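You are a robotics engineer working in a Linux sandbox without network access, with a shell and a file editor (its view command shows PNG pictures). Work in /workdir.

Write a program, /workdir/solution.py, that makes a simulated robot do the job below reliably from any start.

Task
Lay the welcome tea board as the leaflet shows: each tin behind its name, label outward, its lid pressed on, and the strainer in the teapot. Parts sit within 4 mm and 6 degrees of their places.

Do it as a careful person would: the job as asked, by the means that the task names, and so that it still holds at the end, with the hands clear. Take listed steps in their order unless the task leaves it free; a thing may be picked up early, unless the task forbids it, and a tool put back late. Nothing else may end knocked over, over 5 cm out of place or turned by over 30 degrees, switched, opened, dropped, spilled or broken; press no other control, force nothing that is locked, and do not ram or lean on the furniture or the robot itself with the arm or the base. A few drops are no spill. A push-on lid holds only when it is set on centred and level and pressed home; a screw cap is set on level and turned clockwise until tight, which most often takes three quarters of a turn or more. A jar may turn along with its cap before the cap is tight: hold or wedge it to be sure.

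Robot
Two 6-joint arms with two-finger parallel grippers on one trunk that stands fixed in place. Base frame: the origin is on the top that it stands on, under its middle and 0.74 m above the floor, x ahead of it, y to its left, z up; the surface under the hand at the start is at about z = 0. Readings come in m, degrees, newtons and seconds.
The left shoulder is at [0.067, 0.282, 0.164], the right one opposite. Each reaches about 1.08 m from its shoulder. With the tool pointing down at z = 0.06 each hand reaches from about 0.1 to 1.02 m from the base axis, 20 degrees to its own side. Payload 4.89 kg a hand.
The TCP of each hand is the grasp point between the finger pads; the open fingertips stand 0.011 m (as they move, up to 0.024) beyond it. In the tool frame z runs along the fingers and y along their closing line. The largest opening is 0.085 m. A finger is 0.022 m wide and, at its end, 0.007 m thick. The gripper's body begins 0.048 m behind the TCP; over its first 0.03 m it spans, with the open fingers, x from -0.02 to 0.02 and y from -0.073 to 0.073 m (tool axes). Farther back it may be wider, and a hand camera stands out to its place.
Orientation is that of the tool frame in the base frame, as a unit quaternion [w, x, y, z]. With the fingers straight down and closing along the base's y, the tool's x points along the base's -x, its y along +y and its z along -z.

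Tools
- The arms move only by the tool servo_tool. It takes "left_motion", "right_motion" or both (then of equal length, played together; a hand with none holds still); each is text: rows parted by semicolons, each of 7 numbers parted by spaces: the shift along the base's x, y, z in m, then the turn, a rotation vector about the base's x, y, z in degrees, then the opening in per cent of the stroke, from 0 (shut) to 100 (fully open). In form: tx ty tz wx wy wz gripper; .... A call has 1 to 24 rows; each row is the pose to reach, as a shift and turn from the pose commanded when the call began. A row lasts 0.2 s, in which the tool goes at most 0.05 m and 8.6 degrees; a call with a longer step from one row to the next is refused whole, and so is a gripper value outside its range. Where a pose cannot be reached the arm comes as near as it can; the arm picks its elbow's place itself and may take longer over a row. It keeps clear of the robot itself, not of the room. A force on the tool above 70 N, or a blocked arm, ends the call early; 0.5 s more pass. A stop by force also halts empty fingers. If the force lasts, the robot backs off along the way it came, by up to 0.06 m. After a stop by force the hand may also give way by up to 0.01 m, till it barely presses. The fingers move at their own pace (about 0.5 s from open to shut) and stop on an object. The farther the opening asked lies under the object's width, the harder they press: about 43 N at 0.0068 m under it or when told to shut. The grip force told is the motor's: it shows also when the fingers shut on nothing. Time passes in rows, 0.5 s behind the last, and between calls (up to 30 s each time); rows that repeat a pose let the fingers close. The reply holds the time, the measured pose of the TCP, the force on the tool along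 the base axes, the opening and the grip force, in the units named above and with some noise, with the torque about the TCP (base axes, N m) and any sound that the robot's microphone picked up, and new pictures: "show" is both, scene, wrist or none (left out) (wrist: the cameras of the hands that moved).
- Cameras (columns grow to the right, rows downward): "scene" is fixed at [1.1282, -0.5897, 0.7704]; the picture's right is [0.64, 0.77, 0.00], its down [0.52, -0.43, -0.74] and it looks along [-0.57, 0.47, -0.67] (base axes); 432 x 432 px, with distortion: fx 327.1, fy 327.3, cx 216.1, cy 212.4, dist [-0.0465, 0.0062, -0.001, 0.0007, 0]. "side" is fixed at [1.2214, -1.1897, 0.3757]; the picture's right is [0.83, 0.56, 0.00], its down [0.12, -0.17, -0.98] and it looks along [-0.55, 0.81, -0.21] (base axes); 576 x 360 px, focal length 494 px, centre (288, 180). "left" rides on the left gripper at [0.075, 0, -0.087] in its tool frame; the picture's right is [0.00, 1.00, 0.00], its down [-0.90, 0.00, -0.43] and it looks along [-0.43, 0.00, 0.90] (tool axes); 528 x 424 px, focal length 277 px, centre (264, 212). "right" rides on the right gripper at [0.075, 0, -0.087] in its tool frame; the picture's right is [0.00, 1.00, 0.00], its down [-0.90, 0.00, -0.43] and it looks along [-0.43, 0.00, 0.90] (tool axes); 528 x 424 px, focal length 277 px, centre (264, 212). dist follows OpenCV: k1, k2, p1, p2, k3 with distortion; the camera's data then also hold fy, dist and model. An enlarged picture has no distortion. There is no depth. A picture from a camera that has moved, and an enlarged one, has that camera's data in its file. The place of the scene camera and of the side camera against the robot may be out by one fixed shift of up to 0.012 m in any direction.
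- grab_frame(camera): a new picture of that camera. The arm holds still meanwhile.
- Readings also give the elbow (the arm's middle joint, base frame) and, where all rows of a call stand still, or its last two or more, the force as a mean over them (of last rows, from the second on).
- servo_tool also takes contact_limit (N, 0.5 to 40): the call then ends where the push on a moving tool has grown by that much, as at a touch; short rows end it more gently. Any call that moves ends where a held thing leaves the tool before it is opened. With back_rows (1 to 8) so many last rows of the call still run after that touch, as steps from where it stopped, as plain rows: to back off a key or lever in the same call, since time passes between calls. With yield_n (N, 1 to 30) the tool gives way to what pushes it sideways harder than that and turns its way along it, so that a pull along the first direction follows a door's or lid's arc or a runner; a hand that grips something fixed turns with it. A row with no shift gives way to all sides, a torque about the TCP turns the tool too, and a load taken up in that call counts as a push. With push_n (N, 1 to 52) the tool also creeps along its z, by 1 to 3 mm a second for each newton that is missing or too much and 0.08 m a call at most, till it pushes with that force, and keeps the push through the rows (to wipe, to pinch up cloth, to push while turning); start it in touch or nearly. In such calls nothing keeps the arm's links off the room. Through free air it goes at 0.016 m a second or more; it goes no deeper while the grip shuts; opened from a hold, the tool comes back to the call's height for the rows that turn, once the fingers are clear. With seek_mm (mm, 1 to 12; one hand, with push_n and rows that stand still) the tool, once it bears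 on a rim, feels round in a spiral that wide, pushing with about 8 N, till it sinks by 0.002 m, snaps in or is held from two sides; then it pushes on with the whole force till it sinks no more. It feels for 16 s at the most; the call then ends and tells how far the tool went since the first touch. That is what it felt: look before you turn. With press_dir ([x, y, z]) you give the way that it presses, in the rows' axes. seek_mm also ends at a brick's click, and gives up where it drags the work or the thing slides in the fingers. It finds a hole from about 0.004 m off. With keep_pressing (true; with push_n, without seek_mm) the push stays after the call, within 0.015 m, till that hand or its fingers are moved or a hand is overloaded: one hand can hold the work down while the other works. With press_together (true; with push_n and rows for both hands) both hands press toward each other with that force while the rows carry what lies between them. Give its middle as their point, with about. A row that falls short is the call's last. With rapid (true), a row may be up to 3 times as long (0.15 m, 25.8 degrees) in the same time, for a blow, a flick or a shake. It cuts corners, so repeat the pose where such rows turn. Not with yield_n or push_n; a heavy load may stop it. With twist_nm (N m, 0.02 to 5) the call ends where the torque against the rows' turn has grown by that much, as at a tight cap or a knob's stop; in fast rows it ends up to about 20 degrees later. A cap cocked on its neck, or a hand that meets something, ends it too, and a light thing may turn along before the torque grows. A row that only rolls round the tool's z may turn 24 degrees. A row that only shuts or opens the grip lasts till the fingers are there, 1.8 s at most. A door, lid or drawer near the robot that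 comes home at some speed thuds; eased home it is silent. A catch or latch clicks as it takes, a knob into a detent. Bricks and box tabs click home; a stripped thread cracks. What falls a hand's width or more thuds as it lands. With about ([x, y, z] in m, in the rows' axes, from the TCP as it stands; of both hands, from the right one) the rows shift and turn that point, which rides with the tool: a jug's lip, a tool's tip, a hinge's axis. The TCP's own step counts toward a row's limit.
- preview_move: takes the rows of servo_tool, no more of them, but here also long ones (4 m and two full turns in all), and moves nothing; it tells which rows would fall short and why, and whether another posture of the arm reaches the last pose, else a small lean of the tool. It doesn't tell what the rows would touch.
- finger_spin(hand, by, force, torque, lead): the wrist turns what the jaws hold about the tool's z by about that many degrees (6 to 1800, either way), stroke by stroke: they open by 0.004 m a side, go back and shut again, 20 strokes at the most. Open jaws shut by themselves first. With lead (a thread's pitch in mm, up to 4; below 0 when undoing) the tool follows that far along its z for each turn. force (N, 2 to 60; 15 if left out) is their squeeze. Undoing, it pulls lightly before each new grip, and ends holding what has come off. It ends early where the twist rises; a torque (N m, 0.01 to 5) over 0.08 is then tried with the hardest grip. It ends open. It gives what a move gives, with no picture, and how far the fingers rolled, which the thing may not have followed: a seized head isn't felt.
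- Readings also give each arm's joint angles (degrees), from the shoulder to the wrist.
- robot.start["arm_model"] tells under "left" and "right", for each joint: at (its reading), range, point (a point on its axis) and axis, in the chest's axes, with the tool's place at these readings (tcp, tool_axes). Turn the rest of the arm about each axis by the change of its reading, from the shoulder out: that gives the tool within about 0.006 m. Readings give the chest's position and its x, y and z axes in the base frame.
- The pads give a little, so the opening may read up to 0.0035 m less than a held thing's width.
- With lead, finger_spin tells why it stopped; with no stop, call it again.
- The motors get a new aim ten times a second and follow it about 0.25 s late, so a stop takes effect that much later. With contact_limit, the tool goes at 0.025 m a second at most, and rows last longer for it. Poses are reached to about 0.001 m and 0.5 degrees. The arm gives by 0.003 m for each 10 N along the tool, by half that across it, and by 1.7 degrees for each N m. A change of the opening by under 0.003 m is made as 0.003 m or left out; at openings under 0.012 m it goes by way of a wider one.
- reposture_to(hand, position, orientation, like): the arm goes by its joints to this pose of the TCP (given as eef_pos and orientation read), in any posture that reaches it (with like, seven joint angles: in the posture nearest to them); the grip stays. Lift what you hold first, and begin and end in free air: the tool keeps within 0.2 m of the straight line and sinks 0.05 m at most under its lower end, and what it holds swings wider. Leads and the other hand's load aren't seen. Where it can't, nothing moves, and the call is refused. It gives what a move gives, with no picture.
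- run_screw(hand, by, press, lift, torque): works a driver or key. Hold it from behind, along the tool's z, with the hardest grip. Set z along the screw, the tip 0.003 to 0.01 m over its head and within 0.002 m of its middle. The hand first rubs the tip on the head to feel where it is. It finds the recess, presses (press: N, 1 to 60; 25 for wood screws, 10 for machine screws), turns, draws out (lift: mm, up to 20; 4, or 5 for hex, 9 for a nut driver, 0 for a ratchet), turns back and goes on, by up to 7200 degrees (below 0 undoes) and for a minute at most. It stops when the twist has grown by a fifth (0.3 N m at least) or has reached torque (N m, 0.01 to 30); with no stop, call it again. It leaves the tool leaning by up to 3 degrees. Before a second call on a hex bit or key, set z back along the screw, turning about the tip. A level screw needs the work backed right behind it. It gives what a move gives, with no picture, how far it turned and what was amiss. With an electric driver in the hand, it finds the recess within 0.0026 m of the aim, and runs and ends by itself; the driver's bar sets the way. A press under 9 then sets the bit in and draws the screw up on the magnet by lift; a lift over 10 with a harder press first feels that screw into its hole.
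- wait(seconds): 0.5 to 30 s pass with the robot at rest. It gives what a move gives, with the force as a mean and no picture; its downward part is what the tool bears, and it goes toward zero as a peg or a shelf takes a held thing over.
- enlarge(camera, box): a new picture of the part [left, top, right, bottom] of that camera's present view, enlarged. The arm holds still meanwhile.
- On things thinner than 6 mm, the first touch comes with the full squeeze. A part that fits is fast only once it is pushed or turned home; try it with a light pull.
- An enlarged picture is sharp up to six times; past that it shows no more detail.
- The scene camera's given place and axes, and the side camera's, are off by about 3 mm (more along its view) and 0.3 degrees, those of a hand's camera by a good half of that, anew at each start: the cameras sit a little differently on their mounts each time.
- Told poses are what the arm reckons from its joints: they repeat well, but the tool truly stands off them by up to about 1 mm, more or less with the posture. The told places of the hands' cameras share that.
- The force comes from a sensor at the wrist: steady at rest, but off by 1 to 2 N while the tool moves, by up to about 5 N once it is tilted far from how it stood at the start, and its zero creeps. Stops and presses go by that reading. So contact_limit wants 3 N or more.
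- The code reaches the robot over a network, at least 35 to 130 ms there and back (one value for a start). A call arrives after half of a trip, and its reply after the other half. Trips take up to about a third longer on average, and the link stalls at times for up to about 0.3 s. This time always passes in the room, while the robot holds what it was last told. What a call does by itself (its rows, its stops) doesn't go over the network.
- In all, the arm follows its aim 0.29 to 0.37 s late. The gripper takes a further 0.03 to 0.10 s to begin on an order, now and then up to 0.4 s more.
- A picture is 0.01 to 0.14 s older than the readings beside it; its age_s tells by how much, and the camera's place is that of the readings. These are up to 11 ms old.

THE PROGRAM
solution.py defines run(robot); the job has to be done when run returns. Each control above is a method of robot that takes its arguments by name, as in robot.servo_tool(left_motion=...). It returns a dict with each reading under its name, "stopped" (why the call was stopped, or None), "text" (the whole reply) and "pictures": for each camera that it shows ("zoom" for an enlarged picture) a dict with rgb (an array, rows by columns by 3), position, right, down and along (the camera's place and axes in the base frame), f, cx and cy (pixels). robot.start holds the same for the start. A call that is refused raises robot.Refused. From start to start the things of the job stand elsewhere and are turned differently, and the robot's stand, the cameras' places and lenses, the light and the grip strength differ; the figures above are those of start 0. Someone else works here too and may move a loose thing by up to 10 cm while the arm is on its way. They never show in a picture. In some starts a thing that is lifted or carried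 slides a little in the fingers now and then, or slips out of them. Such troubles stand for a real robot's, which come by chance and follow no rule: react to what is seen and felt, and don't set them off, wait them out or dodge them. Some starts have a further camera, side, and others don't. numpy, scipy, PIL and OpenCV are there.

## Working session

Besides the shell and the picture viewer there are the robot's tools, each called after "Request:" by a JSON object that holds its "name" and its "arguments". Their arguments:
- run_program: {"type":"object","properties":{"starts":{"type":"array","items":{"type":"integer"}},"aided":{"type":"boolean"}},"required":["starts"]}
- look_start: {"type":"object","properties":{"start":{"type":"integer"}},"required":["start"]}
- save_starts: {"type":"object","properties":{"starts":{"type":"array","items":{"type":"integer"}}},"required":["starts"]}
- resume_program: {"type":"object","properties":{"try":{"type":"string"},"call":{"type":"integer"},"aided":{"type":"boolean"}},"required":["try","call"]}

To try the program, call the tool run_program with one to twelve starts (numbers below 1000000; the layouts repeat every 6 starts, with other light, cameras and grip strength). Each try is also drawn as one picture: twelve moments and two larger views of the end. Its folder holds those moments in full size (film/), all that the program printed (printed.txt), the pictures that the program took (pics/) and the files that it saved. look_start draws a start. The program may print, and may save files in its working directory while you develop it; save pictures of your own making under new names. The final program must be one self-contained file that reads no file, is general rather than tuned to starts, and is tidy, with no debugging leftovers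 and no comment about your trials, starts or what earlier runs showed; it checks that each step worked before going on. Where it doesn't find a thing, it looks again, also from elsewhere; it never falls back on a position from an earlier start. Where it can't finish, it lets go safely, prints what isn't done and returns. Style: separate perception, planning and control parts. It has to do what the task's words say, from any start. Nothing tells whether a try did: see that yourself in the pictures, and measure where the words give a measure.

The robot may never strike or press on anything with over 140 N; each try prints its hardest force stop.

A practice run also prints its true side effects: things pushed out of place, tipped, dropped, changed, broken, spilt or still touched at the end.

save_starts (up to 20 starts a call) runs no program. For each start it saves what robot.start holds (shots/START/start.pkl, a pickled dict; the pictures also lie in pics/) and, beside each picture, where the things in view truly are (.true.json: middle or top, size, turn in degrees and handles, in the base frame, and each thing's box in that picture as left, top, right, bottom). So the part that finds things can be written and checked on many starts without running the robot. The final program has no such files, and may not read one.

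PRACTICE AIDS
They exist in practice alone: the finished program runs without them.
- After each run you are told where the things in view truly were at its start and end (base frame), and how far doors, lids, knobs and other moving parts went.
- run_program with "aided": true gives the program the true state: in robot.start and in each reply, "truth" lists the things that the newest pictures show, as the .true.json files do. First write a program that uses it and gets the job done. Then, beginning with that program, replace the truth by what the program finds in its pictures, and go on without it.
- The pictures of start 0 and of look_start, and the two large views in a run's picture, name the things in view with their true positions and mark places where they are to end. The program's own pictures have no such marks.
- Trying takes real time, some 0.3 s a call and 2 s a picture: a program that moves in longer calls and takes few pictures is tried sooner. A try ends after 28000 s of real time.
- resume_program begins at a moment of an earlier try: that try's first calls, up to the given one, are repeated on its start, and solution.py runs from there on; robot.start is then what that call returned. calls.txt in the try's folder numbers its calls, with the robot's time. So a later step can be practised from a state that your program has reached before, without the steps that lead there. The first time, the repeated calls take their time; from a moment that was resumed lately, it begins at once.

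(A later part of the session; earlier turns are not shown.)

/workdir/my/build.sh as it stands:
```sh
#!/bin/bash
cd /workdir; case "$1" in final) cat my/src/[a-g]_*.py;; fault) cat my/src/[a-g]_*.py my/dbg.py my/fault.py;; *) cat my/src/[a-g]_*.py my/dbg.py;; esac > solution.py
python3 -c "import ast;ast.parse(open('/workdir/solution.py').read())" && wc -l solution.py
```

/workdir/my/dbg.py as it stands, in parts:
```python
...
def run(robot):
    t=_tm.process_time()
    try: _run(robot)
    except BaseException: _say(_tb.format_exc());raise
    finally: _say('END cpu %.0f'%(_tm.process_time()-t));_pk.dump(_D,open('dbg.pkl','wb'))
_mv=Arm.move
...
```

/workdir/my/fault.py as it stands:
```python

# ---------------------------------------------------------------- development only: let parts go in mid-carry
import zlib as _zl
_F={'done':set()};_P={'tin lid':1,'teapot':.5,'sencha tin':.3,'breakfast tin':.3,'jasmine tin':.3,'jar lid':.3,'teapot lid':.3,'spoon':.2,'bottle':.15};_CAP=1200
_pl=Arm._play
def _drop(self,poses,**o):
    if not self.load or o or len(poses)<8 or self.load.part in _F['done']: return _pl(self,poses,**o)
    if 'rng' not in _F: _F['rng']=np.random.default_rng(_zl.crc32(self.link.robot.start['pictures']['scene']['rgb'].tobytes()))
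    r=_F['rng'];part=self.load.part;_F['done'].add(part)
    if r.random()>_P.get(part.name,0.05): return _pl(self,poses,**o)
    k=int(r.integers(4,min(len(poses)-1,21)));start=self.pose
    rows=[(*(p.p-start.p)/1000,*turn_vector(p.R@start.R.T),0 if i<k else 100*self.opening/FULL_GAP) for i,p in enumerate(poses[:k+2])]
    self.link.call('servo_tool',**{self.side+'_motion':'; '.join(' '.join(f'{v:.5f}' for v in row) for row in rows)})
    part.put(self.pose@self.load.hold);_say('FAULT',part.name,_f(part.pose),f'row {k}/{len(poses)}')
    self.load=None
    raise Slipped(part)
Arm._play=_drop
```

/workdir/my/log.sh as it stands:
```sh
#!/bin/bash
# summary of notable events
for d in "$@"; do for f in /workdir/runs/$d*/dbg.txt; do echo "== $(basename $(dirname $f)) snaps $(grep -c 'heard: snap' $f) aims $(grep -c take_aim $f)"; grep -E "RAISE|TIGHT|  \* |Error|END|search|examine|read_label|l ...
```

```bash
cd /workdir/my; ./log.sh 034 | grep -v "release spoon\|release tin lid"; grep -A40 "RAISE" ../runs/034_start98/dbg.txt | grep -v "fit BOARD" | cut -c1-150 | head -70; sed -i "s/_say('END cpu %.0f'%(_tm.process_time()-t))/_say('END cpu %.0f'%(_tm.process_time()-t),[l.split()[1] for l in open('\/proc\/self\/status') if 'VmHWM' in l])/" dbg.py; grep -n "END cpu" dbg.py
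```

```text
== 034_start87 snaps 3 aims 17
433 END cpu 46
== 034_start88 snaps 3 aims 18
442 END cpu 49
== 034_start89 snaps 3 aims 17
200 lose tin lid
200 RAISE the tin lid is not where it was
203 search tin lid
207 examine tin lid
449 END cpu 63
== 034_start90 snaps 3 aims 17
437 END cpu 51
== 034_start91 snaps 3 aims 17
440 END cpu 48
== 034_start92 snaps 3 aims 17
444 END cpu 51
== 034_start93 snaps 0 aims 0
== 034_start94 snaps 3 aims 18
442 END cpu 48
== 034_start95 snaps 3 aims 17
442 END cpu 58
== 034_start96 snaps 3 aims 21
296 lose cup
296 RAISE the cup is not where it was
298 search cup
302 examine cup
473 END cpu 53
== 034_start97 snaps 3 aims 18
447 END cpu 49
== 034_start98 snaps 3 aims 17
132   * stopped in row 11 (left hand): the held thing left the tool; the commanded pose is now the measured one | 
132 RAISE the jasmine tin slipped out of the fingers
132 lose jasmine tin
135 search jasmine tin
139 examine jasmine tin
146 plan jasmine tin left FREE (477.6,216.1,6.0|4.4,t0.0)>(575.0,240.0,6.0|-0.0,t0.0) yaw 34>30 lean 0>0 2.6s
162 examine cup
169 plan jasmine tin left FREE (396.1,177.6,40.0|-124.4,t98.4)>(625.0,120.0,0.0|30.0,t0.0) yaw -124>30 lean 27>72 3.2s
186 examine jasmine tin
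192 read_label jasmine tin
508 END cpu 99
132 RAISE the jasmine tin slipped out of the fingers
132 lose jasmine tin
132 recover jasmine tin
133 find_board left
135 advance jasmine tin
135 search jasmine tin
135 survey  
139   fit TIN_green (385.3,-57.6,10.4|4.2,t0.0) d 0.4 0.2 -0.0 -0.0 0.0 0.3 s0.63 p0.65
139   fit TIN_red (380.9,11.7,10.6|5.7,t0.0) d 0.9 0.3 0.0 0.0 -0.0 1.0 s0.64 p0.85
139   fit CUP (477.6,216.1,6.0|0.0,t0.0) d -0.0 0.6 0.0 0.0 0.0 0.0 s0.70 p1.00
139   fit TIN_blue (374.9,80.1,12.9|4.4,t0.0) d 1.2 -1.8 2.9 0.0 0.0 -0.0 s0.17 p0.00
139 tumbled  
139   fit TIN_blue (395.5,177.3,40.5|-124.4,t98.4) d 0.1 1.4 -1.1 16.6 -14.2 -3.8 s0.60 p0.85
139   fit TIN_blue (395.4,177.4,40.1|-124.6,t97.8) d 0.1 1.4 2.6 4.4 -6.4 -4.4 s0.60 p0.82
139   fit TIN_blue (398.8,176.4,64.7|-123.1,t123.8) d -0.5 -3.4 6.1 10.0 -5.2 -8.6 s0.43 p0.75
139   fit TIN_blue (395.3,177.4,40.2|-124.8,t97.8) d 0.1 1.4 2.7 3.8 -6.8 7.4 s0.61 p0.80
139 examine jasmine tin
145    feel {'contact_limit': 6}  z 180.4 F [ 0.4 -1.3  1.3] gap 60.5
146   fit TIN_blue (396.2,177.6,40.2|-124.6,t97.8) d 0.8 0.4 -0.0 -0.0 0.0 0.2 s0.54 p0.76
146   fit TIN_blue (396.1,177.6,40.1|-124.3,t98.4) d 0.6 0.3 -0.5 -0.9 -0.1 0.4 s0.57 p0.78
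146   fit TIN_blue (396.1,177.6,40.0|-124.4,t98.4) d -0.2 -0.1 -0.5 -0.8 -0.1 0.2 s0.57 p0.78
146   fit TIN_blue (434.1,230.5,36.5|53.1,t91.2) d -1.6 -2.4 0.3 6.4 -6.5 -1.5 s0.24 p0.60
146   fit TIN_blue (431.5,228.4,34.0|54.8,t97.6) d -3.9 -5.3 -6.0 12.9 -8.3 0.1 s0.23 p0.55
146 plan jasmine tin left FREE (477.6,216.1,6.0|4.4,t0.0)>(575.0,240.0,6.0|-0.0,t0.0) yaw 34>30 lean 0>0 2.6s
148    feel {'contact_limit': 6}  z 99.1 F [-0.5 -0.6  0.2] gap 67.3
149   fit CUP (478.5,216.1,6.0|4.4,t0.0) d 0.9 0.1 0.0 -0.0 -0.0 0.0 s0.67 p1.00
149 pick_up left cup
152    wait [-0.22, -0.57, -0.09] [0.36, -0.14, 0.05]
153    feel {'contact_limit': 6}  z 61.4 F [ 0.  -0.4  0.8] gap 67.3
155   fit CUP (479.0,216.0,6.0|4.4,t0.2) d -0.1 -0.0 -0.0 -0.0 -0.0 -0.0 s0.53 p1.00
156    feel {'contact_limit': 20}  z 76.0 F [ 0.4  0.1 -1.5] gap 54.0
157    wait [0.48, -0.08, -1.39] [0.38, -0.15, 0.0]
157 put_down left 
159    feel {'contact_limit': 6}  z 91.9 F [-0.4 -0.6 -0.2] gap 54.0
160    feel {'contact_limit': 5} STOP z 61.8 F [0.1 0.4 0.7] gap 54.0
160 release cup short -0.1
162 examine cup
168    feel {'contact_limit': 6}  z 177.5 F [ 0.  -1.5 -0.4] gap 66.8
169   fit CUP (573.9,238.8,6.4|-2.7,t0.3) d -0.8 -0.9 0.3 -0.2 -0.2 -2.6 s0.57 p1.00
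```

```bash
cd /workdir/my; rm -rf src_v10; cp -r src src_v10; ./build.sh; (while true; do free -m | awk '/Mem/{print $3}'; sleep 5; done > /tmp/mem.txt 2>&1 &)
```

```text
2344 solution.py
```

Request:
{"name": "run_program", "arguments": {"starts": [99,100,101,102,103,104,105,106,107,108,109,110]}}

```text
start 99: the program ran to its end; ended at 745 s after 434 calls; force stops 0; side effects: none; picture: runs/035_start99/film.png
truly, at the start (base frame, m): bamboo tea board middle [0.491, -0.087, 0.027], turned 93.0 degrees; small water bottle middle [0.382, -0.53, 0.076], turned 92.0 degrees; small water bottle middle [0.376, -0.374, 0.076], turned 92.0 degrees; sencha tea tin middle [0.411, 0.353, 0.041], turned 92.0 degrees; breakfast tea tin middle [0.416, 0.197, 0.041], turned 92.0 degrees; jasmine tea tin middle [0.414, 0.275, 0.041], turned 92.0 degrees; teapot middle [0.516, -0.449, 0.047], turned 92.0 degrees; tea strainer middle [0.411, -0.451, 0.032], turned 92.0 degrees; teapot lid middle [0.608, -0.517, 0.022], turned 92.0 degrees; tea cup middle [0.498, 0.198, 0.032], turned 92.0 degrees; tea cup middle [0.496, 0.279, 0.032], turned 92.0 degrees; sugar jar middle [0.493, 0.358, 0.029], turned 92.0 degrees; sugar jar lid middle [0.573, 0.318, 0.022], turned 92.0 degrees; sugar spoon middle [0.602, -0.441, 0.064], turned 92.0 degrees; sugar spoon middle [0.599, -0.377, 0.064], turned 92.0 degrees; tin lid middle [0.647, 0.208, 0.013], turned -178.0 degrees
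truly, at the end (base frame, m): bamboo tea board middle [0.491, -0.087, 0.027], turned 93.0 degrees; small water bottle middle [0.419, -0.245, 0.08], turned 93.0 degrees; small water bottle middle [0.414, -0.165, 0.08], turned 92.0 degrees; sencha tea tin middle [0.41, -0.07, 0.045], turned 92.0 degrees; breakfast tea tin middle [0.407, -0.001, 0.045], turned 93.0 degrees; jasmine tea tin middle [0.404, 0.068, 0.045], turned 93.0 degrees; teapot middle [0.556, -0.195, 0.051], turned 93.0 degrees; tea strainer middle [0.556, -0.192, 0.076], turned 92.0 degrees; teapot lid middle [0.557, -0.192, 0.11], turned 92.0 degrees; tea cup middle [0.566, -0.059, 0.036], turned 92.0 degrees; tea cup middle [0.564, 0.009, 0.036], turned 92.0 degrees; sugar jar middle [0.561, 0.077, 0.033], turned 91.0 degrees; sugar jar lid middle [0.561, 0.076, 0.065], turned 91.0 degrees; sugar spoon middle [0.497, -0.031, 0.08], turned 93.0 degrees; sugar spoon middle [0.494, 0.038, 0.08], turned 92.0 degrees; tin lid middle [0.41, -0.07, 0.077], turned 152.0 degrees
the tea board is laid

start 100: the program ran to its end; ended at 765 s after 444 calls; force stops 0; side effects: none; picture: runs/035_start100/film.png
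truly, at the start (base frame, m): bamboo tea board middle [0.495, -0.074, 0.027], turned 84.0 degrees; small water bottle middle [0.406, -0.498, 0.076], turned 90.0 degrees; small water bottle middle [0.406, -0.342, 0.076], turned 90.0 degrees; sencha tea tin middle [0.374, 0.365, 0.041], turned 100.0 degrees; breakfast tea tin middle [0.4, 0.211, 0.041], turned 100.0 degrees; jasmine tea tin middle [0.387, 0.288, 0.041], turned 100.0 degrees; teapot middle [0.543, -0.423, 0.047], turned 90.0 degrees; tea strainer middle [0.438, -0.42, 0.032], turned 90.0 degrees; teapot lid middle [0.633, -0.495, 0.022], turned 90.0 degrees; tea cup middle [0.481, 0.224, 0.032], turned 100.0 degrees; tea cup middle [0.468, 0.303, 0.032], turned 100.0 degrees; sugar jar middle [0.454, 0.381, 0.029], turned 100.0 degrees; sugar jar lid middle [0.54, 0.352, 0.022], turned 100.0 degrees; sugar spoon middle [0.629, -0.418, 0.064], turned 90.0 degrees; sugar spoon middle [0.63, -0.354, 0.064], turned 90.0 degrees; tin lid middle [0.627, 0.253, 0.013], turned -170.0 degrees
truly, at the end (base frame, m): bamboo tea board middle [0.495, -0.074, 0.027], turned 84.0 degrees; small water bottle middle [0.401, -0.221, 0.08], turned 90.0 degrees; small water bottle middle [0.408, -0.139, 0.08], turned 90.0 degrees; sencha tea tin middle [0.417, -0.047, 0.045], turned 85.0 degrees; breakfast tea tin middle [0.424, 0.024, 0.045], turned 84.0 degrees; jasmine tea tin middle [0.432, 0.093, 0.045], turned 85.0 degrees; teapot middle [0.544, -0.192, 0.051], turned 84.0 degrees; tea strainer middle [0.544, -0.189, 0.076], turned 90.0 degrees; teapot lid middle [0.544, -0.189, 0.11], turned 90.0 degrees; tea cup middle [0.575, -0.057, 0.036], turned 100.0 degrees; tea cup middle [0.582, 0.01, 0.036],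 turned 99.0 degrees; sugar jar middle [0.588, 0.077, 0.033], turned 100.0 degrees; sugar jar lid middle [0.589, 0.077, 0.065], turned 100.0 degrees; sugar spoon middle [0.51, -0.02, 0.08], turned 84.0 degrees; sugar spoon middle [0.517, 0.05, 0.08], turned 84.0 degrees; tin lid middle [0.417, -0.047, 0.077], turned -140.0 degrees
the tea board is laid

start 101: the program ran to its end; ended at 798 s after 465 calls; force stops 0; side effects: none; picture: runs/035_start101/film.png
truly, at the start (base frame, m): bamboo tea board middle [0.486, -0.08, 0.027], turned 92.0 degrees; small water bottle middle [0.407, -0.506, 0.076], turned 86.0 degrees; small water bottle middle [0.417, -0.351, 0.076], turned 86.0 degrees; sencha tea tin middle [0.406, 0.367, 0.041], turned 90.0 degrees; breakfast tea tin middle [0.406, 0.211, 0.041], turned 90.0 degrees; jasmine tea tin middle [0.406, 0.289, 0.041], turned 90.0 degrees; teapot middle [0.549, -0.44, 0.047], turned 86.0 degrees; tea strainer middle [0.444, -0.43, 0.032], turned 86.0 degrees; teapot lid middle [0.634, -0.517, 0.022], turned 86.0 degrees; tea cup middle [0.488, 0.21, 0.032], turned 90.0 degrees; tea cup middle [0.488, 0.291, 0.032], turned 90.0 degrees; sugar jar middle [0.488, 0.37, 0.029], turned 90.0 degrees; sugar jar lid middle [0.567, 0.327, 0.022], turned 90.0 degrees; sugar spoon middle [0.636, -0.44, 0.064], turned 86.0 degrees; sugar spoon middle [0.64, -0.376, 0.064], turned 86.0 degrees; tin lid middle [0.637, 0.215, 0.013], turned -180.0 degrees
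truly, at the end (base frame, m): bamboo tea board middle [0.486, -0.08, 0.027], turned 92.0 degrees; small water bottle middle [0.413, -0.237, 0.08], turned 71.0 degrees; small water bottle middle [0.41, -0.157, 0.08], turned 86.0 degrees; sencha tea tin middle [0.405, -0.062, 0.045], turned 92.0 degrees; breakfast tea tin middle [0.402, 0.007, 0.045], turned 92.0 degrees; jasmine tea tin middle [0.401, 0.077, 0.045], turned 92.0 degrees; teapot middle [0.551, -0.19, 0.051], turned 92.0 degrees; tea strainer middle [0.55, -0.187, 0.076], turned 86.0 degrees; teapot lid middle [0.55, -0.187, 0.11], turned 86.0 degrees; tea cup middle [0.563, -0.051, 0.036], turned 90.0 degrees; tea cup middle [0.561, 0.016, 0.036], turned 91.0 degrees; sugar jar middle [0.558, 0.083, 0.033], turned 75.0 degrees; sugar jar lid middle [0.558, 0.083, 0.065], turned 90.0 degrees; sugar spoon middle [0.493, -0.025, 0.08], turned 92.0 degrees; sugar spoon middle [0.49, 0.046, 0.08], turned 93.0 degrees; tin lid middle [0.405, -0.062, 0.077], turned 150.0 degrees
trouble: the strainer is not where it was
the tea board is laid

start 102: the program ran to its end; ended at 791 s after 452 calls; force stops 0; side effects: none; picture: runs/035_start102/film.png
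truly, at the start (base frame, m): bamboo tea board middle [0.494, -0.08, 0.027], turned 85.0 degrees; small water bottle middle [0.373, -0.503, 0.076], turned 84.0 degrees; small water bottle middle [0.389, -0.348, 0.076], turned 84.0 degrees; sencha tea tin middle [0.377, 0.391, 0.041], turned 89.0 degrees; breakfast tea tin middle [0.374, 0.235, 0.041], turned 89.0 degrees; jasmine tea tin middle [0.375, 0.313, 0.041], turned 89.0 degrees; teapot middle [0.517, -0.442, 0.047], turned 84.0 degrees; tea strainer middle [0.413, -0.429, 0.032], turned 84.0 degrees; teapot lid middle [0.599, -0.523, 0.022], turned 84.0 degrees; tea cup middle [0.456, 0.233, 0.032], turned 89.0 degrees; tea cup middle [0.457, 0.314, 0.032], turned 89.0 degrees; sugar jar middle [0.459, 0.393, 0.029], turned 89.0 degrees; sugar jar lid middle [0.537, 0.348, 0.022], turned 89.0 degrees; sugar spoon middle [0.604, -0.446, 0.064], turned 84.0 degrees; sugar spoon middle [0.611, -0.382, 0.064], turned 84.0 degrees; tin lid middle [0.605, 0.235, 0.013], turned 179.0 degrees
truly, at the end (base frame, m): bamboo tea board middle [0.494, -0.08, 0.027], turned 85.0 degrees; small water bottle middle [0.402, -0.228, 0.08], turned 84.0 degrees; small water bottle middle [0.408, -0.148, 0.08], turned 83.0 degrees; sencha tea tin middle [0.415, -0.053, 0.045], turned 85.0 degrees; breakfast tea tin middle [0.421, 0.017, 0.045], turned 85.0 degrees; jasmine tea tin middle [0.428, 0.086, 0.045], turned 85.0 degrees; teapot middle [0.543, -0.197, 0.051], turned 85.0 degrees; tea strainer middle [0.543, -0.195, 0.076], turned 79.0 degrees; teapot lid middle [0.543, -0.195, 0.11], turned 84.0 degrees; tea cup middle [0.573, -0.062, 0.036], turned 89.0 degrees; tea cup middle [0.58, 0.006, 0.036], turned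 89.0 degrees; sugar jar middle [0.585, 0.072, 0.033], turned 74.0 degrees; sugar jar lid middle [0.585, 0.072, 0.065], turned 90.0 degrees; sugar spoon middle [0.511, -0.026, 0.08], turned 85.0 degrees; sugar spoon middle [0.513, 0.044, 0.08], turned 85.0 degrees; tin lid middle [0.415, -0.053, 0.077], turned -172.0 degrees
trouble: the tin lid is not where it was
the tea board is laid

start 103: the program ran to its end; ended at 773 s after 450 calls; force stops 0; side effects: none; picture: runs/035_start103/film.png
truly, at the start (base frame, m): bamboo tea board middle [0.424, -0.077, 0.027], turned 91.0 degrees; small water bottle middle [0.369, -0.512, 0.076], turned 82.0 degrees; small water bottle middle [0.391, -0.358, 0.076], turned 82.0 degrees; sencha tea tin middle [0.395, 0.389, 0.041], turned 83.0 degrees; breakfast tea tin middle [0.376, 0.234, 0.041], turned 83.0 degrees; jasmine tea tin middle [0.385, 0.312, 0.041], turned 83.0 degrees; teapot middle [0.515, -0.457, 0.047], turned 82.0 degrees; tea strainer middle [0.412, -0.44, 0.032], turned 82.0 degrees; teapot lid middle [0.594, -0.54, 0.022], turned 82.0 degrees; tea cup middle [0.457, 0.223, 0.032], turned 83.0 degrees; tea cup middle [0.467, 0.304, 0.032], turned 83.0 degrees; sugar jar middle [0.476, 0.382, 0.029], turned 83.0 degrees; sugar jar lid middle [0.55, 0.33, 0.022], turned 83.0 degrees; sugar spoon middle [0.602, -0.464, 0.064], turned 82.0 degrees; sugar spoon middle [0.611, -0.4, 0.064], turned 82.0 degrees; tin lid middle [0.606, 0.211, 0.013], turned 173.0 degrees
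truly, at the end (base frame, m): bamboo tea board middle [0.424, -0.077, 0.027], turned 91.0 degrees; small water bottle middle [0.345, -0.233, 0.08], turned 82.0 degrees; small water bottle middle [0.345, -0.152, 0.08], turned 82.0 degrees; sencha tea tin middle [0.344, -0.057, 0.045], turned 91.0 degrees; breakfast tea tin middle [0.344, 0.011, 0.045], turned 91.0 degrees; jasmine tea tin middle [0.343, 0.081, 0.045], turned 91.0 degrees; teapot middle [0.485, -0.189, 0.051], turned 90.0 degrees; tea strainer middle [0.485, -0.186, 0.076], turned 69.0 degrees; teapot lid middle [0.486, -0.186, 0.11], turned 82.0 degrees; tea cup middle [0.501, -0.051, 0.036], turned 83.0 degrees; tea cup middle [0.501, 0.016, 0.036], turned 84.0 degrees; sugar jar middle [0.5, 0.084, 0.033], turned 84.0 degrees; sugar jar lid middle [0.5, 0.083, 0.065], turned 83.0 degrees; sugar spoon middle [0.436, -0.023, 0.08], turned 90.0 degrees; sugar spoon middle [0.432, 0.048, 0.08], turned 90.0 degrees; tin lid middle [0.344, -0.057, 0.077], turned 171.0 degrees
the tea board is laid

start 104: the program ran to its end; ended at 772 s after 436 calls; force stops 0; side effects: none; picture: runs/035_start104/film.png
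truly, at the start (base frame, m): bamboo tea board middle [0.466, -0.071, 0.027], turned 94.0 degrees; small water bottle middle [0.404, -0.53, 0.076], turned 93.0 degrees; small water bottle middle [0.396, -0.374, 0.076], turned 93.0 degrees; sencha tea tin middle [0.409, 0.379, 0.041], turned 85.0 degrees; breakfast tea tin middle [0.396, 0.223, 0.041], turned 85.0 degrees; jasmine tea tin middle [0.402, 0.301, 0.041], turned 85.0 degrees; teapot middle [0.537, -0.447, 0.047], turned 93.0 degrees; tea strainer middle [0.432, -0.45, 0.032], turned 93.0 degrees; teapot lid middle [0.631, -0.514, 0.022], turned 93.0 degrees; tea cup middle [0.478, 0.216, 0.032], turned 85.0 degrees; tea cup middle [0.484, 0.296, 0.032], turned 85.0 degrees; sugar jar middle [0.491, 0.375, 0.029], turned 85.0 degrees; sugar jar lid middle [0.566, 0.326, 0.022], turned 85.0 degrees; sugar spoon middle [0.623, -0.437, 0.064], turned 93.0 degrees; sugar spoon middle [0.62, -0.373, 0.064], turned 93.0 degrees; tin lid middle [0.626, 0.208, 0.013], turned 175.0 degrees
truly, at the end (base frame, m): bamboo tea board middle [0.466, -0.071, 0.027], turned 94.0 degrees; small water bottle middle [0.397, -0.233, 0.08], turned 92.0 degrees; small water bottle middle [0.392, -0.153, 0.08], turned 93.0 degrees; sencha tea tin middle [0.385, -0.058, 0.045], turned 94.0 degrees; breakfast tea tin middle [0.38, 0.012, 0.045], turned 95.0 degrees; jasmine tea tin middle [0.374, 0.082, 0.045], turned 94.0 degrees; teapot middle [0.533, -0.18, 0.051], turned 94.0 degrees; tea strainer middle [0.532, -0.176, 0.076], turned 93.0 degrees; teapot lid middle [0.533, -0.176, 0.11], turned 93.0 degrees; tea cup middle [0.541, -0.04, 0.036], turned 85.0 degrees; tea cup middle [0.536, 0.026, 0.036], turned 86.0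 degrees; sugar jar middle [0.532, 0.095, 0.033], turned 85.0 degrees; sugar jar lid middle [0.532, 0.095, 0.065], turned 86.0 degrees; sugar spoon middle [0.471, -0.016, 0.08], turned 94.0 degrees; sugar spoon middle [0.465, 0.054, 0.08], turned 94.0 degrees; tin lid middle [0.385, -0.058, 0.077], turned 178.0 degrees
the tea board is laid

start 105: the program ran to its end; ended at 758 s after 456 calls; force stops 0; side effects: none; picture: runs/035_start105/film.png
truly, at the start (base frame, m): bamboo tea board middle [0.491, -0.087, 0.027], turned 93.0 degrees; small water bottle middle [0.382, -0.53, 0.076], turned 92.0 degrees; small water bottle middle [0.376, -0.374, 0.076], turned 92.0 degrees; sencha tea tin middle [0.411, 0.353, 0.041], turned 92.0 degrees; breakfast tea tin middle [0.416, 0.197, 0.041], turned 92.0 degrees; jasmine tea tin middle [0.414, 0.275, 0.041], turned 92.0 degrees; teapot middle [0.516, -0.449, 0.047], turned 92.0 degrees; tea strainer middle [0.411, -0.451, 0.032], turned 92.0 degrees; teapot lid middle [0.608, -0.517, 0.022], turned 92.0 degrees; tea cup middle [0.498, 0.198, 0.032], turned 92.0 degrees; tea cup middle [0.496, 0.279, 0.032], turned 92.0 degrees; sugar jar middle [0.493, 0.358, 0.029], turned 92.0 degrees; sugar jar lid middle [0.573, 0.318, 0.022], turned 92.0 degrees; sugar spoon middle [0.602, -0.441, 0.064], turned 92.0 degrees; sugar spoon middle [0.599, -0.377, 0.064], turned 92.0 degrees; tin lid middle [0.647, 0.208, 0.013], turned -178.0 degrees
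truly, at the end (base frame, m): bamboo tea board middle [0.491, -0.087, 0.027], turned 93.0 degrees; small water bottle middle [0.419, -0.245, 0.08], turned 92.0 degrees; small water bottle middle [0.414, -0.165, 0.08], turned 92.0 degrees; sencha tea tin middle [0.409, -0.071, 0.045], turned 93.0 degrees; breakfast tea tin middle [0.406, -0.001, 0.045], turned 93.0 degrees; jasmine tea tin middle [0.402, 0.069, 0.045], turned 93.0 degrees; teapot middle [0.556, -0.197, 0.051], turned 92.0 degrees; tea strainer middle [0.556, -0.195, 0.076], turned 88.0 degrees; teapot lid middle [0.557, -0.195, 0.11], turned 94.0 degrees; tea cup middle [0.567, -0.058, 0.036], turned 92.0 degrees; tea cup middle [0.564, 0.009, 0.036], turned 92.0 degrees; sugar jar middle [0.561, 0.077, 0.033], turned 92.0 degrees; sugar jar lid middle [0.561, 0.076, 0.065], turned 92.0 degrees; sugar spoon middle [0.498, -0.032, 0.08], turned 93.0 degrees; sugar spoon middle [0.493, 0.039, 0.08], turned 93.0 degrees; tin lid middle [0.409, -0.071, 0.077], turned 151.0 degrees
trouble: the jasmine tin is not where it was
the tea board is laid

start 106: the program ran to its end; ended at 744 s after 438 calls; force stops 0; side effects: none; picture: runs/035_start106/film.png
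truly, at the start (base frame, m): bamboo tea board middle [0.495, -0.074, 0.027], turned 84.0 degrees; small water bottle middle [0.406, -0.498, 0.076], turned 90.0 degrees; small water bottle middle [0.406, -0.342, 0.076], turned 90.0 degrees; sencha tea tin middle [0.374, 0.365, 0.041], turned 100.0 degrees; breakfast tea tin middle [0.4, 0.211, 0.041], turned 100.0 degrees; jasmine tea tin middle [0.387, 0.288, 0.041], turned 100.0 degrees; teapot middle [0.543, -0.423, 0.047], turned 90.0 degrees; tea strainer middle [0.438, -0.42, 0.032], turned 90.0 degrees; teapot lid middle [0.633, -0.495, 0.022], turned 90.0 degrees; tea cup middle [0.481, 0.224, 0.032], turned 100.0 degrees; tea cup middle [0.468, 0.303, 0.032], turned 100.0 degrees; sugar jar middle [0.454, 0.381, 0.029], turned 100.0 degrees; sugar jar lid middle [0.54, 0.352, 0.022], turned 100.0 degrees; sugar spoon middle [0.629, -0.418, 0.064], turned 90.0 degrees; sugar spoon middle [0.63, -0.354, 0.064], turned 90.0 degrees; tin lid middle [0.627, 0.253, 0.013], turned -170.0 degrees
truly, at the end (base frame, m): bamboo tea board middle [0.495, -0.074, 0.027], turned 84.0 degrees; small water bottle middle [0.4, -0.221, 0.08], turned 89.0 degrees; small water bottle middle [0.407, -0.14, 0.08], turned 90.0 degrees; sencha tea tin middle [0.417, -0.047, 0.045], turned 84.0 degrees; breakfast tea tin middle [0.424, 0.023, 0.045], turned 84.0 degrees; jasmine tea tin middle [0.431, 0.093, 0.045], turned 84.0 degrees; teapot middle [0.544, -0.193, 0.051], turned 85.0 degrees; tea strainer middle [0.543, -0.19, 0.076], turned 91.0 degrees; teapot lid middle [0.543, -0.19, 0.11], turned 90.0 degrees; tea cup middle [0.575, -0.057, 0.036], turned 100.0 degrees; tea cup middle [0.582, 0.01, 0.036], turned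 100.0 degrees; sugar jar middle [0.588, 0.077, 0.033], turned 99.0 degrees; sugar jar lid middle [0.589, 0.078, 0.065], turned 99.0 degrees; sugar spoon middle [0.509, -0.02, 0.08], turned 84.0 degrees; sugar spoon middle [0.516, 0.05, 0.08], turned 84.0 degrees; tin lid middle [0.417, -0.047, 0.077], turned -154.0 degrees
the tea board is laid

start 107: the program ran to its end; ended at 849 s after 477 calls; force stops 0; side effects: none; picture: runs/035_start107/film.png
truly, at the start (base frame, m): bamboo tea board middle [0.486, -0.08, 0.027], turned 92.0 degrees; small water bottle middle [0.407, -0.506, 0.076], turned 86.0 degrees; small water bottle middle [0.417, -0.351, 0.076], turned 86.0 degrees; sencha tea tin middle [0.406, 0.367, 0.041], turned 90.0 degrees; breakfast tea tin middle [0.406, 0.211, 0.041], turned 90.0 degrees; jasmine tea tin middle [0.406, 0.289, 0.041], turned 90.0 degrees; teapot middle [0.549, -0.44, 0.047], turned 86.0 degrees; tea strainer middle [0.444, -0.431, 0.032], turned 86.0 degrees; teapot lid middle [0.634, -0.517, 0.022], turned 86.0 degrees; tea cup middle [0.488, 0.21, 0.032], turned 90.0 degrees; tea cup middle [0.488, 0.291, 0.032], turned 90.0 degrees; sugar jar middle [0.488, 0.37, 0.029], turned 90.0 degrees; sugar jar lid middle [0.567, 0.327, 0.022], turned 90.0 degrees; sugar spoon middle [0.635, -0.44, 0.064], turned 86.0 degrees; sugar spoon middle [0.64, -0.376, 0.064], turned 86.0 degrees; tin lid middle [0.637, 0.215, 0.013], turned -180.0 degrees
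truly, at the end (base frame, m): bamboo tea board middle [0.486, -0.08, 0.027], turned 92.0 degrees; small water bottle middle [0.413, -0.238, 0.08], turned 71.0 degrees; small water bottle middle [0.41, -0.157, 0.08], turned 86.0 degrees; sencha tea tin middle [0.406, -0.063, 0.045], turned 92.0 degrees; breakfast tea tin middle [0.403, 0.006, 0.045], turned 92.0 degrees; jasmine tea tin middle [0.401, 0.076, 0.045], turned 92.0 degrees; teapot middle [0.55, -0.19, 0.051], turned 92.0 degrees; tea strainer middle [0.549, -0.188, 0.076], turned 82.0 degrees; teapot lid middle [0.55, -0.188, 0.11], turned 87.0 degrees; tea cup middle [0.563, -0.052, 0.036], turned 91.0 degrees; tea cup middle [0.56, 0.015, 0.036], turned 90.0 degrees; sugar jar middle [0.558, 0.083, 0.033], turned 75.0 degrees; sugar jar lid middle [0.558, 0.082, 0.065], turned 90.0 degrees; sugar spoon middle [0.493, -0.024, 0.08], turned 92.0 degrees; sugar spoon middle [0.49, 0.046, 0.08], turned 92.0 degrees; tin lid middle [0.406, -0.063, 0.077], turned 148.0 degrees
trouble: the strainer is not where it was
the tea board is laid

start 108: the program ran to its end; ended at 771 s after 446 calls; force stops 0; side effects: none; picture: runs/035_start108/film.png
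truly, at the start (base frame, m): bamboo tea board middle [0.494, -0.08, 0.027], turned 85.0 degrees; small water bottle middle [0.373, -0.503, 0.076], turned 84.0 degrees; small water bottle middle [0.389, -0.348, 0.076], turned 84.0 degrees; sencha tea tin middle [0.377, 0.391, 0.041], turned 89.0 degrees; breakfast tea tin middle [0.374, 0.235, 0.041], turned 89.0 degrees; jasmine tea tin middle [0.375, 0.313, 0.041], turned 89.0 degrees; teapot middle [0.517, -0.442, 0.047], turned 84.0 degrees; tea strainer middle [0.413, -0.429, 0.032], turned 84.0 degrees; teapot lid middle [0.599, -0.523, 0.022], turned 84.0 degrees; tea cup middle [0.456, 0.233, 0.032], turned 89.0 degrees; tea cup middle [0.457, 0.314, 0.032], turned 89.0 degrees; sugar jar middle [0.459, 0.393, 0.029], turned 89.0 degrees; sugar jar lid middle [0.537, 0.348, 0.022], turned 89.0 degrees; sugar spoon middle [0.604, -0.446, 0.064], turned 84.0 degrees; sugar spoon middle [0.611, -0.382, 0.064], turned 84.0 degrees; tin lid middle [0.605, 0.235, 0.013], turned 179.0 degrees
truly, at the end (base frame, m): bamboo tea board middle [0.494, -0.08, 0.027], turned 85.0 degrees; small water bottle middle [0.402, -0.228, 0.08], turned 84.0 degrees; small water bottle middle [0.408, -0.148, 0.08], turned 84.0 degrees; sencha tea tin middle [0.415, -0.053, 0.045], turned 85.0 degrees; breakfast tea tin middle [0.421, 0.016, 0.045], turned 85.0 degrees; jasmine tea tin middle [0.427, 0.085, 0.045], turned 85.0 degrees; teapot middle [0.543, -0.197, 0.051], turned 85.0 degrees; tea strainer middle [0.544, -0.194, 0.076], turned 83.0 degrees; teapot lid middle [0.544, -0.195, 0.11], turned 84.0 degrees; tea cup middle [0.573, -0.062, 0.036], turned 89.0 degrees; tea cup middle [0.579, 0.006, 0.036], turned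 89.0 degrees; sugar jar middle [0.584, 0.073, 0.033], turned 74.0 degrees; sugar jar lid middle [0.584, 0.073, 0.065], turned 89.0 degrees; sugar spoon middle [0.508, -0.027, 0.08], turned 85.0 degrees; sugar spoon middle [0.514, 0.044, 0.08], turned 85.0 degrees; tin lid middle [0.415, -0.053, 0.077], turned 179.0 degrees
the tea board is laid

start 109: the program ran to its end; ended at 739 s after 438 calls; force stops 0; side effects: none; picture: runs/035_start109/film.png
truly, at the start (base frame, m): bamboo tea board middle [0.424, -0.077, 0.027], turned 91.0 degrees; small water bottle middle [0.369, -0.512, 0.076], turned 82.0 degrees; small water bottle middle [0.391, -0.358, 0.076], turned 82.0 degrees; sencha tea tin middle [0.395, 0.389, 0.041], turned 83.0 degrees; breakfast tea tin middle [0.376, 0.234, 0.041], turned 83.0 degrees; jasmine tea tin middle [0.385, 0.312, 0.041], turned 83.0 degrees; teapot middle [0.515, -0.457, 0.047], turned 82.0 degrees; tea strainer middle [0.412, -0.44, 0.032], turned 82.0 degrees; teapot lid middle [0.594, -0.54, 0.022], turned 82.0 degrees; tea cup middle [0.457, 0.223, 0.032], turned 83.0 degrees; tea cup middle [0.467, 0.304, 0.032], turned 83.0 degrees; sugar jar middle [0.476, 0.382, 0.029], turned 83.0 degrees; sugar jar lid middle [0.55, 0.33, 0.022], turned 83.0 degrees; sugar spoon middle [0.602, -0.464, 0.064], turned 82.0 degrees; sugar spoon middle [0.611, -0.4, 0.064], turned 82.0 degrees; tin lid middle [0.606, 0.211, 0.013], turned 173.0 degrees
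truly, at the end (base frame, m): bamboo tea board middle [0.424, -0.077, 0.027], turned 91.0 degrees; small water bottle middle [0.346, -0.234, 0.08], turned 82.0 degrees; small water bottle middle [0.345, -0.152, 0.08], turned 82.0 degrees; sencha tea tin middle [0.345, -0.058, 0.045], turned 91.0 degrees; breakfast tea tin middle [0.344, 0.011, 0.045], turned 91.0 degrees; jasmine tea tin middle [0.342, 0.082, 0.045], turned 91.0 degrees; teapot middle [0.485, -0.189, 0.051], turned 91.0 degrees; tea strainer middle [0.485, -0.186, 0.076], turned 96.0 degrees; teapot lid middle [0.485, -0.185, 0.11], turned 82.0 degrees; tea cup middle [0.502, -0.051, 0.036], turned 83.0 degrees; tea cup middle [0.5, 0.016, 0.036], turned 83.0 degrees; sugar jar middle [0.5, 0.084, 0.033], turned 83.0 degrees; sugar jar lid middle [0.5, 0.084, 0.065], turned 83.0 degrees; sugar spoon middle [0.433, -0.021, 0.08], turned 91.0 degrees; sugar spoon middle [0.432, 0.049, 0.08], turned 90.0 degrees; tin lid middle [0.345, -0.058, 0.077], turned 176.0 degrees
the tea board is laid

start 110: the program ran to its end; ended at 789 s after 446 calls; force stops 0; side effects: none; picture: runs/035_start110/film.png
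truly, at the start (base frame, m): bamboo tea board middle [0.466, -0.071, 0.027], turned 94.0 degrees; small water bottle middle [0.404, -0.53, 0.076], turned 93.0 degrees; small water bottle middle [0.396, -0.374, 0.076], turned 93.0 degrees; sencha tea tin middle [0.409, 0.379, 0.041], turned 85.0 degrees; breakfast tea tin middle [0.396, 0.223, 0.041], turned 85.0 degrees; jasmine tea tin middle [0.402, 0.301, 0.041], turned 85.0 degrees; teapot middle [0.537, -0.447, 0.047], turned 93.0 degrees; tea strainer middle [0.432, -0.45, 0.032], turned 93.0 degrees; teapot lid middle [0.631, -0.514, 0.022], turned 93.0 degrees; tea cup middle [0.478, 0.216, 0.032], turned 85.0 degrees; tea cup middle [0.484, 0.296, 0.032], turned 85.0 degrees; sugar jar middle [0.491, 0.375, 0.029], turned 85.0 degrees; sugar jar lid middle [0.566, 0.326, 0.022], turned 85.0 degrees; sugar spoon middle [0.623, -0.437, 0.064], turned 93.0 degrees; sugar spoon middle [0.62, -0.373, 0.064], turned 93.0 degrees; tin lid middle [0.626, 0.208, 0.013], turned 175.0 degrees
truly, at the end (base frame, m): bamboo tea board middle [0.466, -0.071, 0.027], turned 94.0 degrees; small water bottle middle [0.396, -0.231, 0.08], turned 92.0 degrees; small water bottle middle [0.392, -0.151, 0.08], turned 93.0 degrees; sencha tea tin middle [0.385, -0.058, 0.045], turned 94.0 degrees; breakfast tea tin middle [0.38, 0.012, 0.045], turned 94.0 degrees; jasmine tea tin middle [0.374, 0.082, 0.045], turned 94.0 degrees; teapot middle [0.534, -0.179, 0.051], turned 95.0 degrees; tea strainer middle [0.533, -0.177, 0.076], turned 92.0 degrees; teapot lid middle [0.534, -0.176, 0.11], turned 93.0 degrees; tea cup middle [0.541, -0.041, 0.036], turned 85.0 degrees; tea cup middle [0.536, 0.026, 0.036], turned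 85.0 degrees; sugar jar middle [0.532, 0.094, 0.033], turned 85.0 degrees; sugar jar lid middle [0.533, 0.094, 0.065], turned 86.0 degrees; sugar spoon middle [0.471, -0.016, 0.08], turned 94.0 degrees; sugar spoon middle [0.465, 0.054, 0.08], turned 94.0 degrees; tin lid middle [0.385, -0.058, 0.077], turned 177.0 degrees
the tea board is laid
```

```bash
ps aux | grep -E "sleep 5|free -m" | grep -v grep; tail -3 /tmp/mem.txt; cd /workdir/my; cat build.sh; ls
```

```text
agent    13951  0.0  0.0   7696  3312 ?        S    09:22   0:00 sleep 5
404
397
398
#!/bin/bash
cd /workdir; case "$1" in final) cat my/src/[a-g]_*.py;; fault) cat my/src/[a-g]_*.py my/dbg.py my/fault.py;; *) cat my/src/[a-g]_*.py my/dbg.py;; esac > solution.py
python3 -c "import ast;ast.parse(open('/workdir/solution.py').read())" && wc -l solution.py
a.txt
b.txt
board3.pkl
build.sh
dbg.py
e1.py
e2.py
e3.py
e4.py
e5.py
e6.py
e7.py
ed.py
ev.sh
explib.py
fault.py
fault2.py
fault_tilted.py
final_v9.py
geo.py
kin.py
leaf.py
lib.py
log.sh
m_board.py
m_parts.py
meas.py
mock.py
mock_new.txt
mock_new2.txt
mock_new3.txt
p5.py
p6.py
parts_ml.pkl
parts_mr.pkl
sc.png
sheet.py
show.py
si.png
side7.py
src
src_v0
src_v1
src_v10
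src_v2
src_v3
src_v4
src_v5
src_v6
src_v7
src_v8
src_v9
st.py
t1.py
t10.py
t11.py
t12.py
t13.py
t14.py
t15.py
t16.py
t17.py
t18.py
t19.py
t2.py
t20.py
t21.py
t22.py
t23.py
t24.py
t25.py
t26.py
t27.py
t28.py
t29.py
t3.py
t4.py
t5.py
t6.py
t7.py
t8.py
t9.py
t_plan.py
top.py
tr.py
u1.py
u2.py
u3.py
u4.py
u5.py
u6.py
u7.py
x1.py
x2.py
x3.py
z.png
z1.png
z_ml.png
z_mr.png
za.png
zb.png
zc.png
```

```bash
cd /workdir/my; ./log.sh 035 | tail -150
```

```text
== 035_start100 snaps 3 aims 18
159 release tin lid short 4.0
194 release tin lid short 3.2
222 release tin lid short 3.6
403 release spoon short -4.5
423 release spoon short -3.1
444 END cpu 50 ['268064']
== 035_start101 snaps 3 aims 18
161 release tin lid short 3.4
187 release tin lid short 2.2
213 release tin lid short 2.6
248 lose strainer
248 RAISE the strainer is not where it was
251 search strainer
255 examine strainer
465 END cpu 66 ['246324']
== 035_start102 snaps 3 aims 17
147 lose tin lid
147 RAISE the tin lid is not where it was
149 search tin lid
153 examine tin lid
174 release tin lid short 2.8
202 release tin lid short 3.1
228 release tin lid short 3.2
452 END cpu 51 ['266260']
== 035_start103 snaps 3 aims 18
162 release tin lid short 3.0
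187 release tin lid short 3.6
215 release tin lid short 3.1
399 release spoon short -7.2
429 release spoon short -3.2
450 END cpu 49 ['243524']
== 035_start104 snaps 3 aims 17
156 release tin lid short 3.0
183 release tin lid short 3.2
211 release tin lid short 3.0
415 release spoon short 3.4
436 END cpu 48 ['243452']
== 035_start105 snaps 3 aims 17
120 lose jasmine tin
120 RAISE the jasmine tin is not where it was
122 search jasmine tin
126 examine jasmine tin
174 release tin lid short 2.4
202 release tin lid short 2.9
229 release tin lid short 3.7
456 END cpu 46 ['266464']
== 035_start106 snaps 3 aims 17
159 release tin lid short 2.8
185 release tin lid short 3.1
213 release tin lid short 3.1
396 release spoon short -7.7
438 END cpu 48 ['258244']
== 035_start107 snaps 3 aims 20
178 release tin lid short 3.9
205 release tin lid short 2.8
233 release tin lid short 3.3
268 lose strainer
268 RAISE the strainer is not where it was
271 search strainer
275 examine strainer
433 release spoon short -7.5
477 END cpu 61 ['247468']
== 035_start108 snaps 3 aims 18
157 release tin lid short 2.2
184 release tin lid short 2.4
210 release tin lid short 3.0
446 END cpu 47 ['267260']
== 035_start109 snaps 3 aims 17
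162 release tin lid short 3.0
188 release tin lid short 2.4
215 release tin lid short 3.2
417 release spoon short 3.0
438 END cpu 56 ['251348']
== 035_start110 snaps 3 aims 19
161 release tin lid short 3.1
187 release tin lid short 2.0
214 release tin lid short 2.9
403 release spoon short 11.9
425 release spoon short -9.1
446 END cpu 50 ['265588']
== 035_start99 snaps 3 aims 17
155 release tin lid short 2.7
183 release tin lid short 2.9
210 release tin lid short 3.3
413 release spoon short -4.5
434 END cpu 45 ['246856']
```

```bash
P=$(ps -o ppid= -p $(pgrep -x sleep | head -1) | tr -d ' '); ps -o pid,ppid,user,cmd -p $P; sort -n /tmp/mem.txt | tail -1
```

```text
  PID  PPID USER     CMD
12789     1 agent    bash /dev/fd/3
2758
```

```bash
cd /workdir/my && ./build.sh final; cd /workdir; awk 'length>100' solution.py | wc -l; grep -nE "open\(|debug|DEBUG|truth|pickle|imwrite|\.save\(|TODO|trial|earlier run|start [0-9]" solution.py; python3 -m pyflakes solution.py 2>&1 | head; sed -n 1,120p solution.py
```

```text
2252 solution.py
0
python3.13: No module named pyflakes
"""Lay the welcome tea board with two arms, guided by the cameras on the hands.

Lengths are in millimetres and angles in degrees, in the robot's base frame unless said
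otherwise. The file has these parts: geometry, catalogue, perception, planning, control,
looking around, and the job itself.
"""
import collections
import functools
import itertools
import math
from dataclasses import dataclass

import cv2
import numpy as np
from scipy.ndimage import maximum_filter
from scipy.spatial.transform import Rotation


# ======================================================================================
# Geometry
# ======================================================================================

def turn(x=0.0, y=0.0, z=0.0):
    """The matrix of a rotation vector."""
    return Rotation.from_rotvec([x, y, z], degrees=True).as_matrix()


def turn_vector(matrix):
    return Rotation.from_matrix(matrix).as_rotvec(degrees=True)


def unit(vectors):
    return vectors / (np.linalg.norm(vectors, axis=-1, keepdims=True) + 1e-12)


class Pose:
    """A position p and an orientation R. Calling it maps points out of its frame."""

    def __init__(self, p=(0, 0, 0), R=None):
        self.p = np.array(p, float)
        self.R = np.eye(3) if R is None else R

    @classmethod
    def upright(cls, x, y, z, yaw=0.0):
        return cls((x, y, z), turn(z=yaw))

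    def __call__(self, points):
        return np.asarray(points, float) @ self.R.T + self.p

    def __matmul__(self, other):
        return Pose(self(other.p), self.R @ other.R)

    def inverse(self):
        return Pose(-self.p @ self.R, self.R.T)

    def local(self, points):
        return (np.asarray(points, float) - self.p) @ self.R

    def shifted(self, offset):
        return Pose(self.p + offset, self.R)

    def raised(self, height):
        return self.shifted((0, 0, height))

    def at_height(self, z):
        return self.raised(z - self.p[2])

    def nudged(self, frame, delta):
        """This pose after a shift (delta[:3]) and a turn (delta[3:]) given in another frame."""
        return frame @ Pose(delta[:3], turn(*delta[3:])) @ frame.inverse() @ self

    def spun(self, angle):
        """This pose turned about its own z."""
        return Pose(self.p, self.R @ turn(z=angle))

    def offset_to(self, other):
        """The distance and the angle between two poses."""
        return np.linalg.norm(other.p - self.p), np.linalg.norm(turn_vector(other.R @ self.R.T))

    @property
    def yaw(self):
        return math.degrees(math.atan2(-self.R[0, 1], self.R[1, 1]))

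    @property
    def tilt(self):
        return math.degrees(math.acos(np.clip(self.R[2, 2], -1, 1)))


@dataclass
class Block:
    """A box whose edges along z are rounded; with full rounding it is a cylinder."""
    pose: Pose
    half: np.ndarray
    corner: float = 0.0

    def distance(self, points):
        q = np.abs(self.pose.local(points)) - self.half
        x, y, z = q[..., 0] + self.corner, q[..., 1] + self.corner, q[..., 2]
        side = np.hypot(np.maximum(x, 0), np.maximum(y, 0)) + np.minimum(np.maximum(x, y), 0)
        side -= self.corner
        return np.hypot(np.maximum(side, 0), np.maximum(z, 0)) + np.minimum(np.maximum(side, z), 0)

    def carried_by(self, pose):
        return Block(pose @ self.pose, self.half, self.corner)

    def skin(self, spacing):
        """Points spread over the surface."""
        ticks = [np.linspace(-h, h, math.ceil(2 * h / spacing) + 1) for h in self.half]
        points = np.stack(np.meshgrid(*ticks), -1).reshape(-1, 3)
        points = points[np.isclose(np.abs(points), self.half).any(1)]
        core = np.clip(points[:, :2], self.corner - self.half[:2], self.half[:2] - self.corner)
        rim = points[:, :2] - core
        points[:, :2] = core + unit(rim) * np.abs(rim).max(1, keepdims=True)
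        return self.pose(points)


def box(xs, ys, zs, corner=0.0):
    limits = np.array([xs, ys, zs], float)
    return Block(Pose(limits.mean(1)), np.ptp(limits, axis=1) / 2, corner)
```

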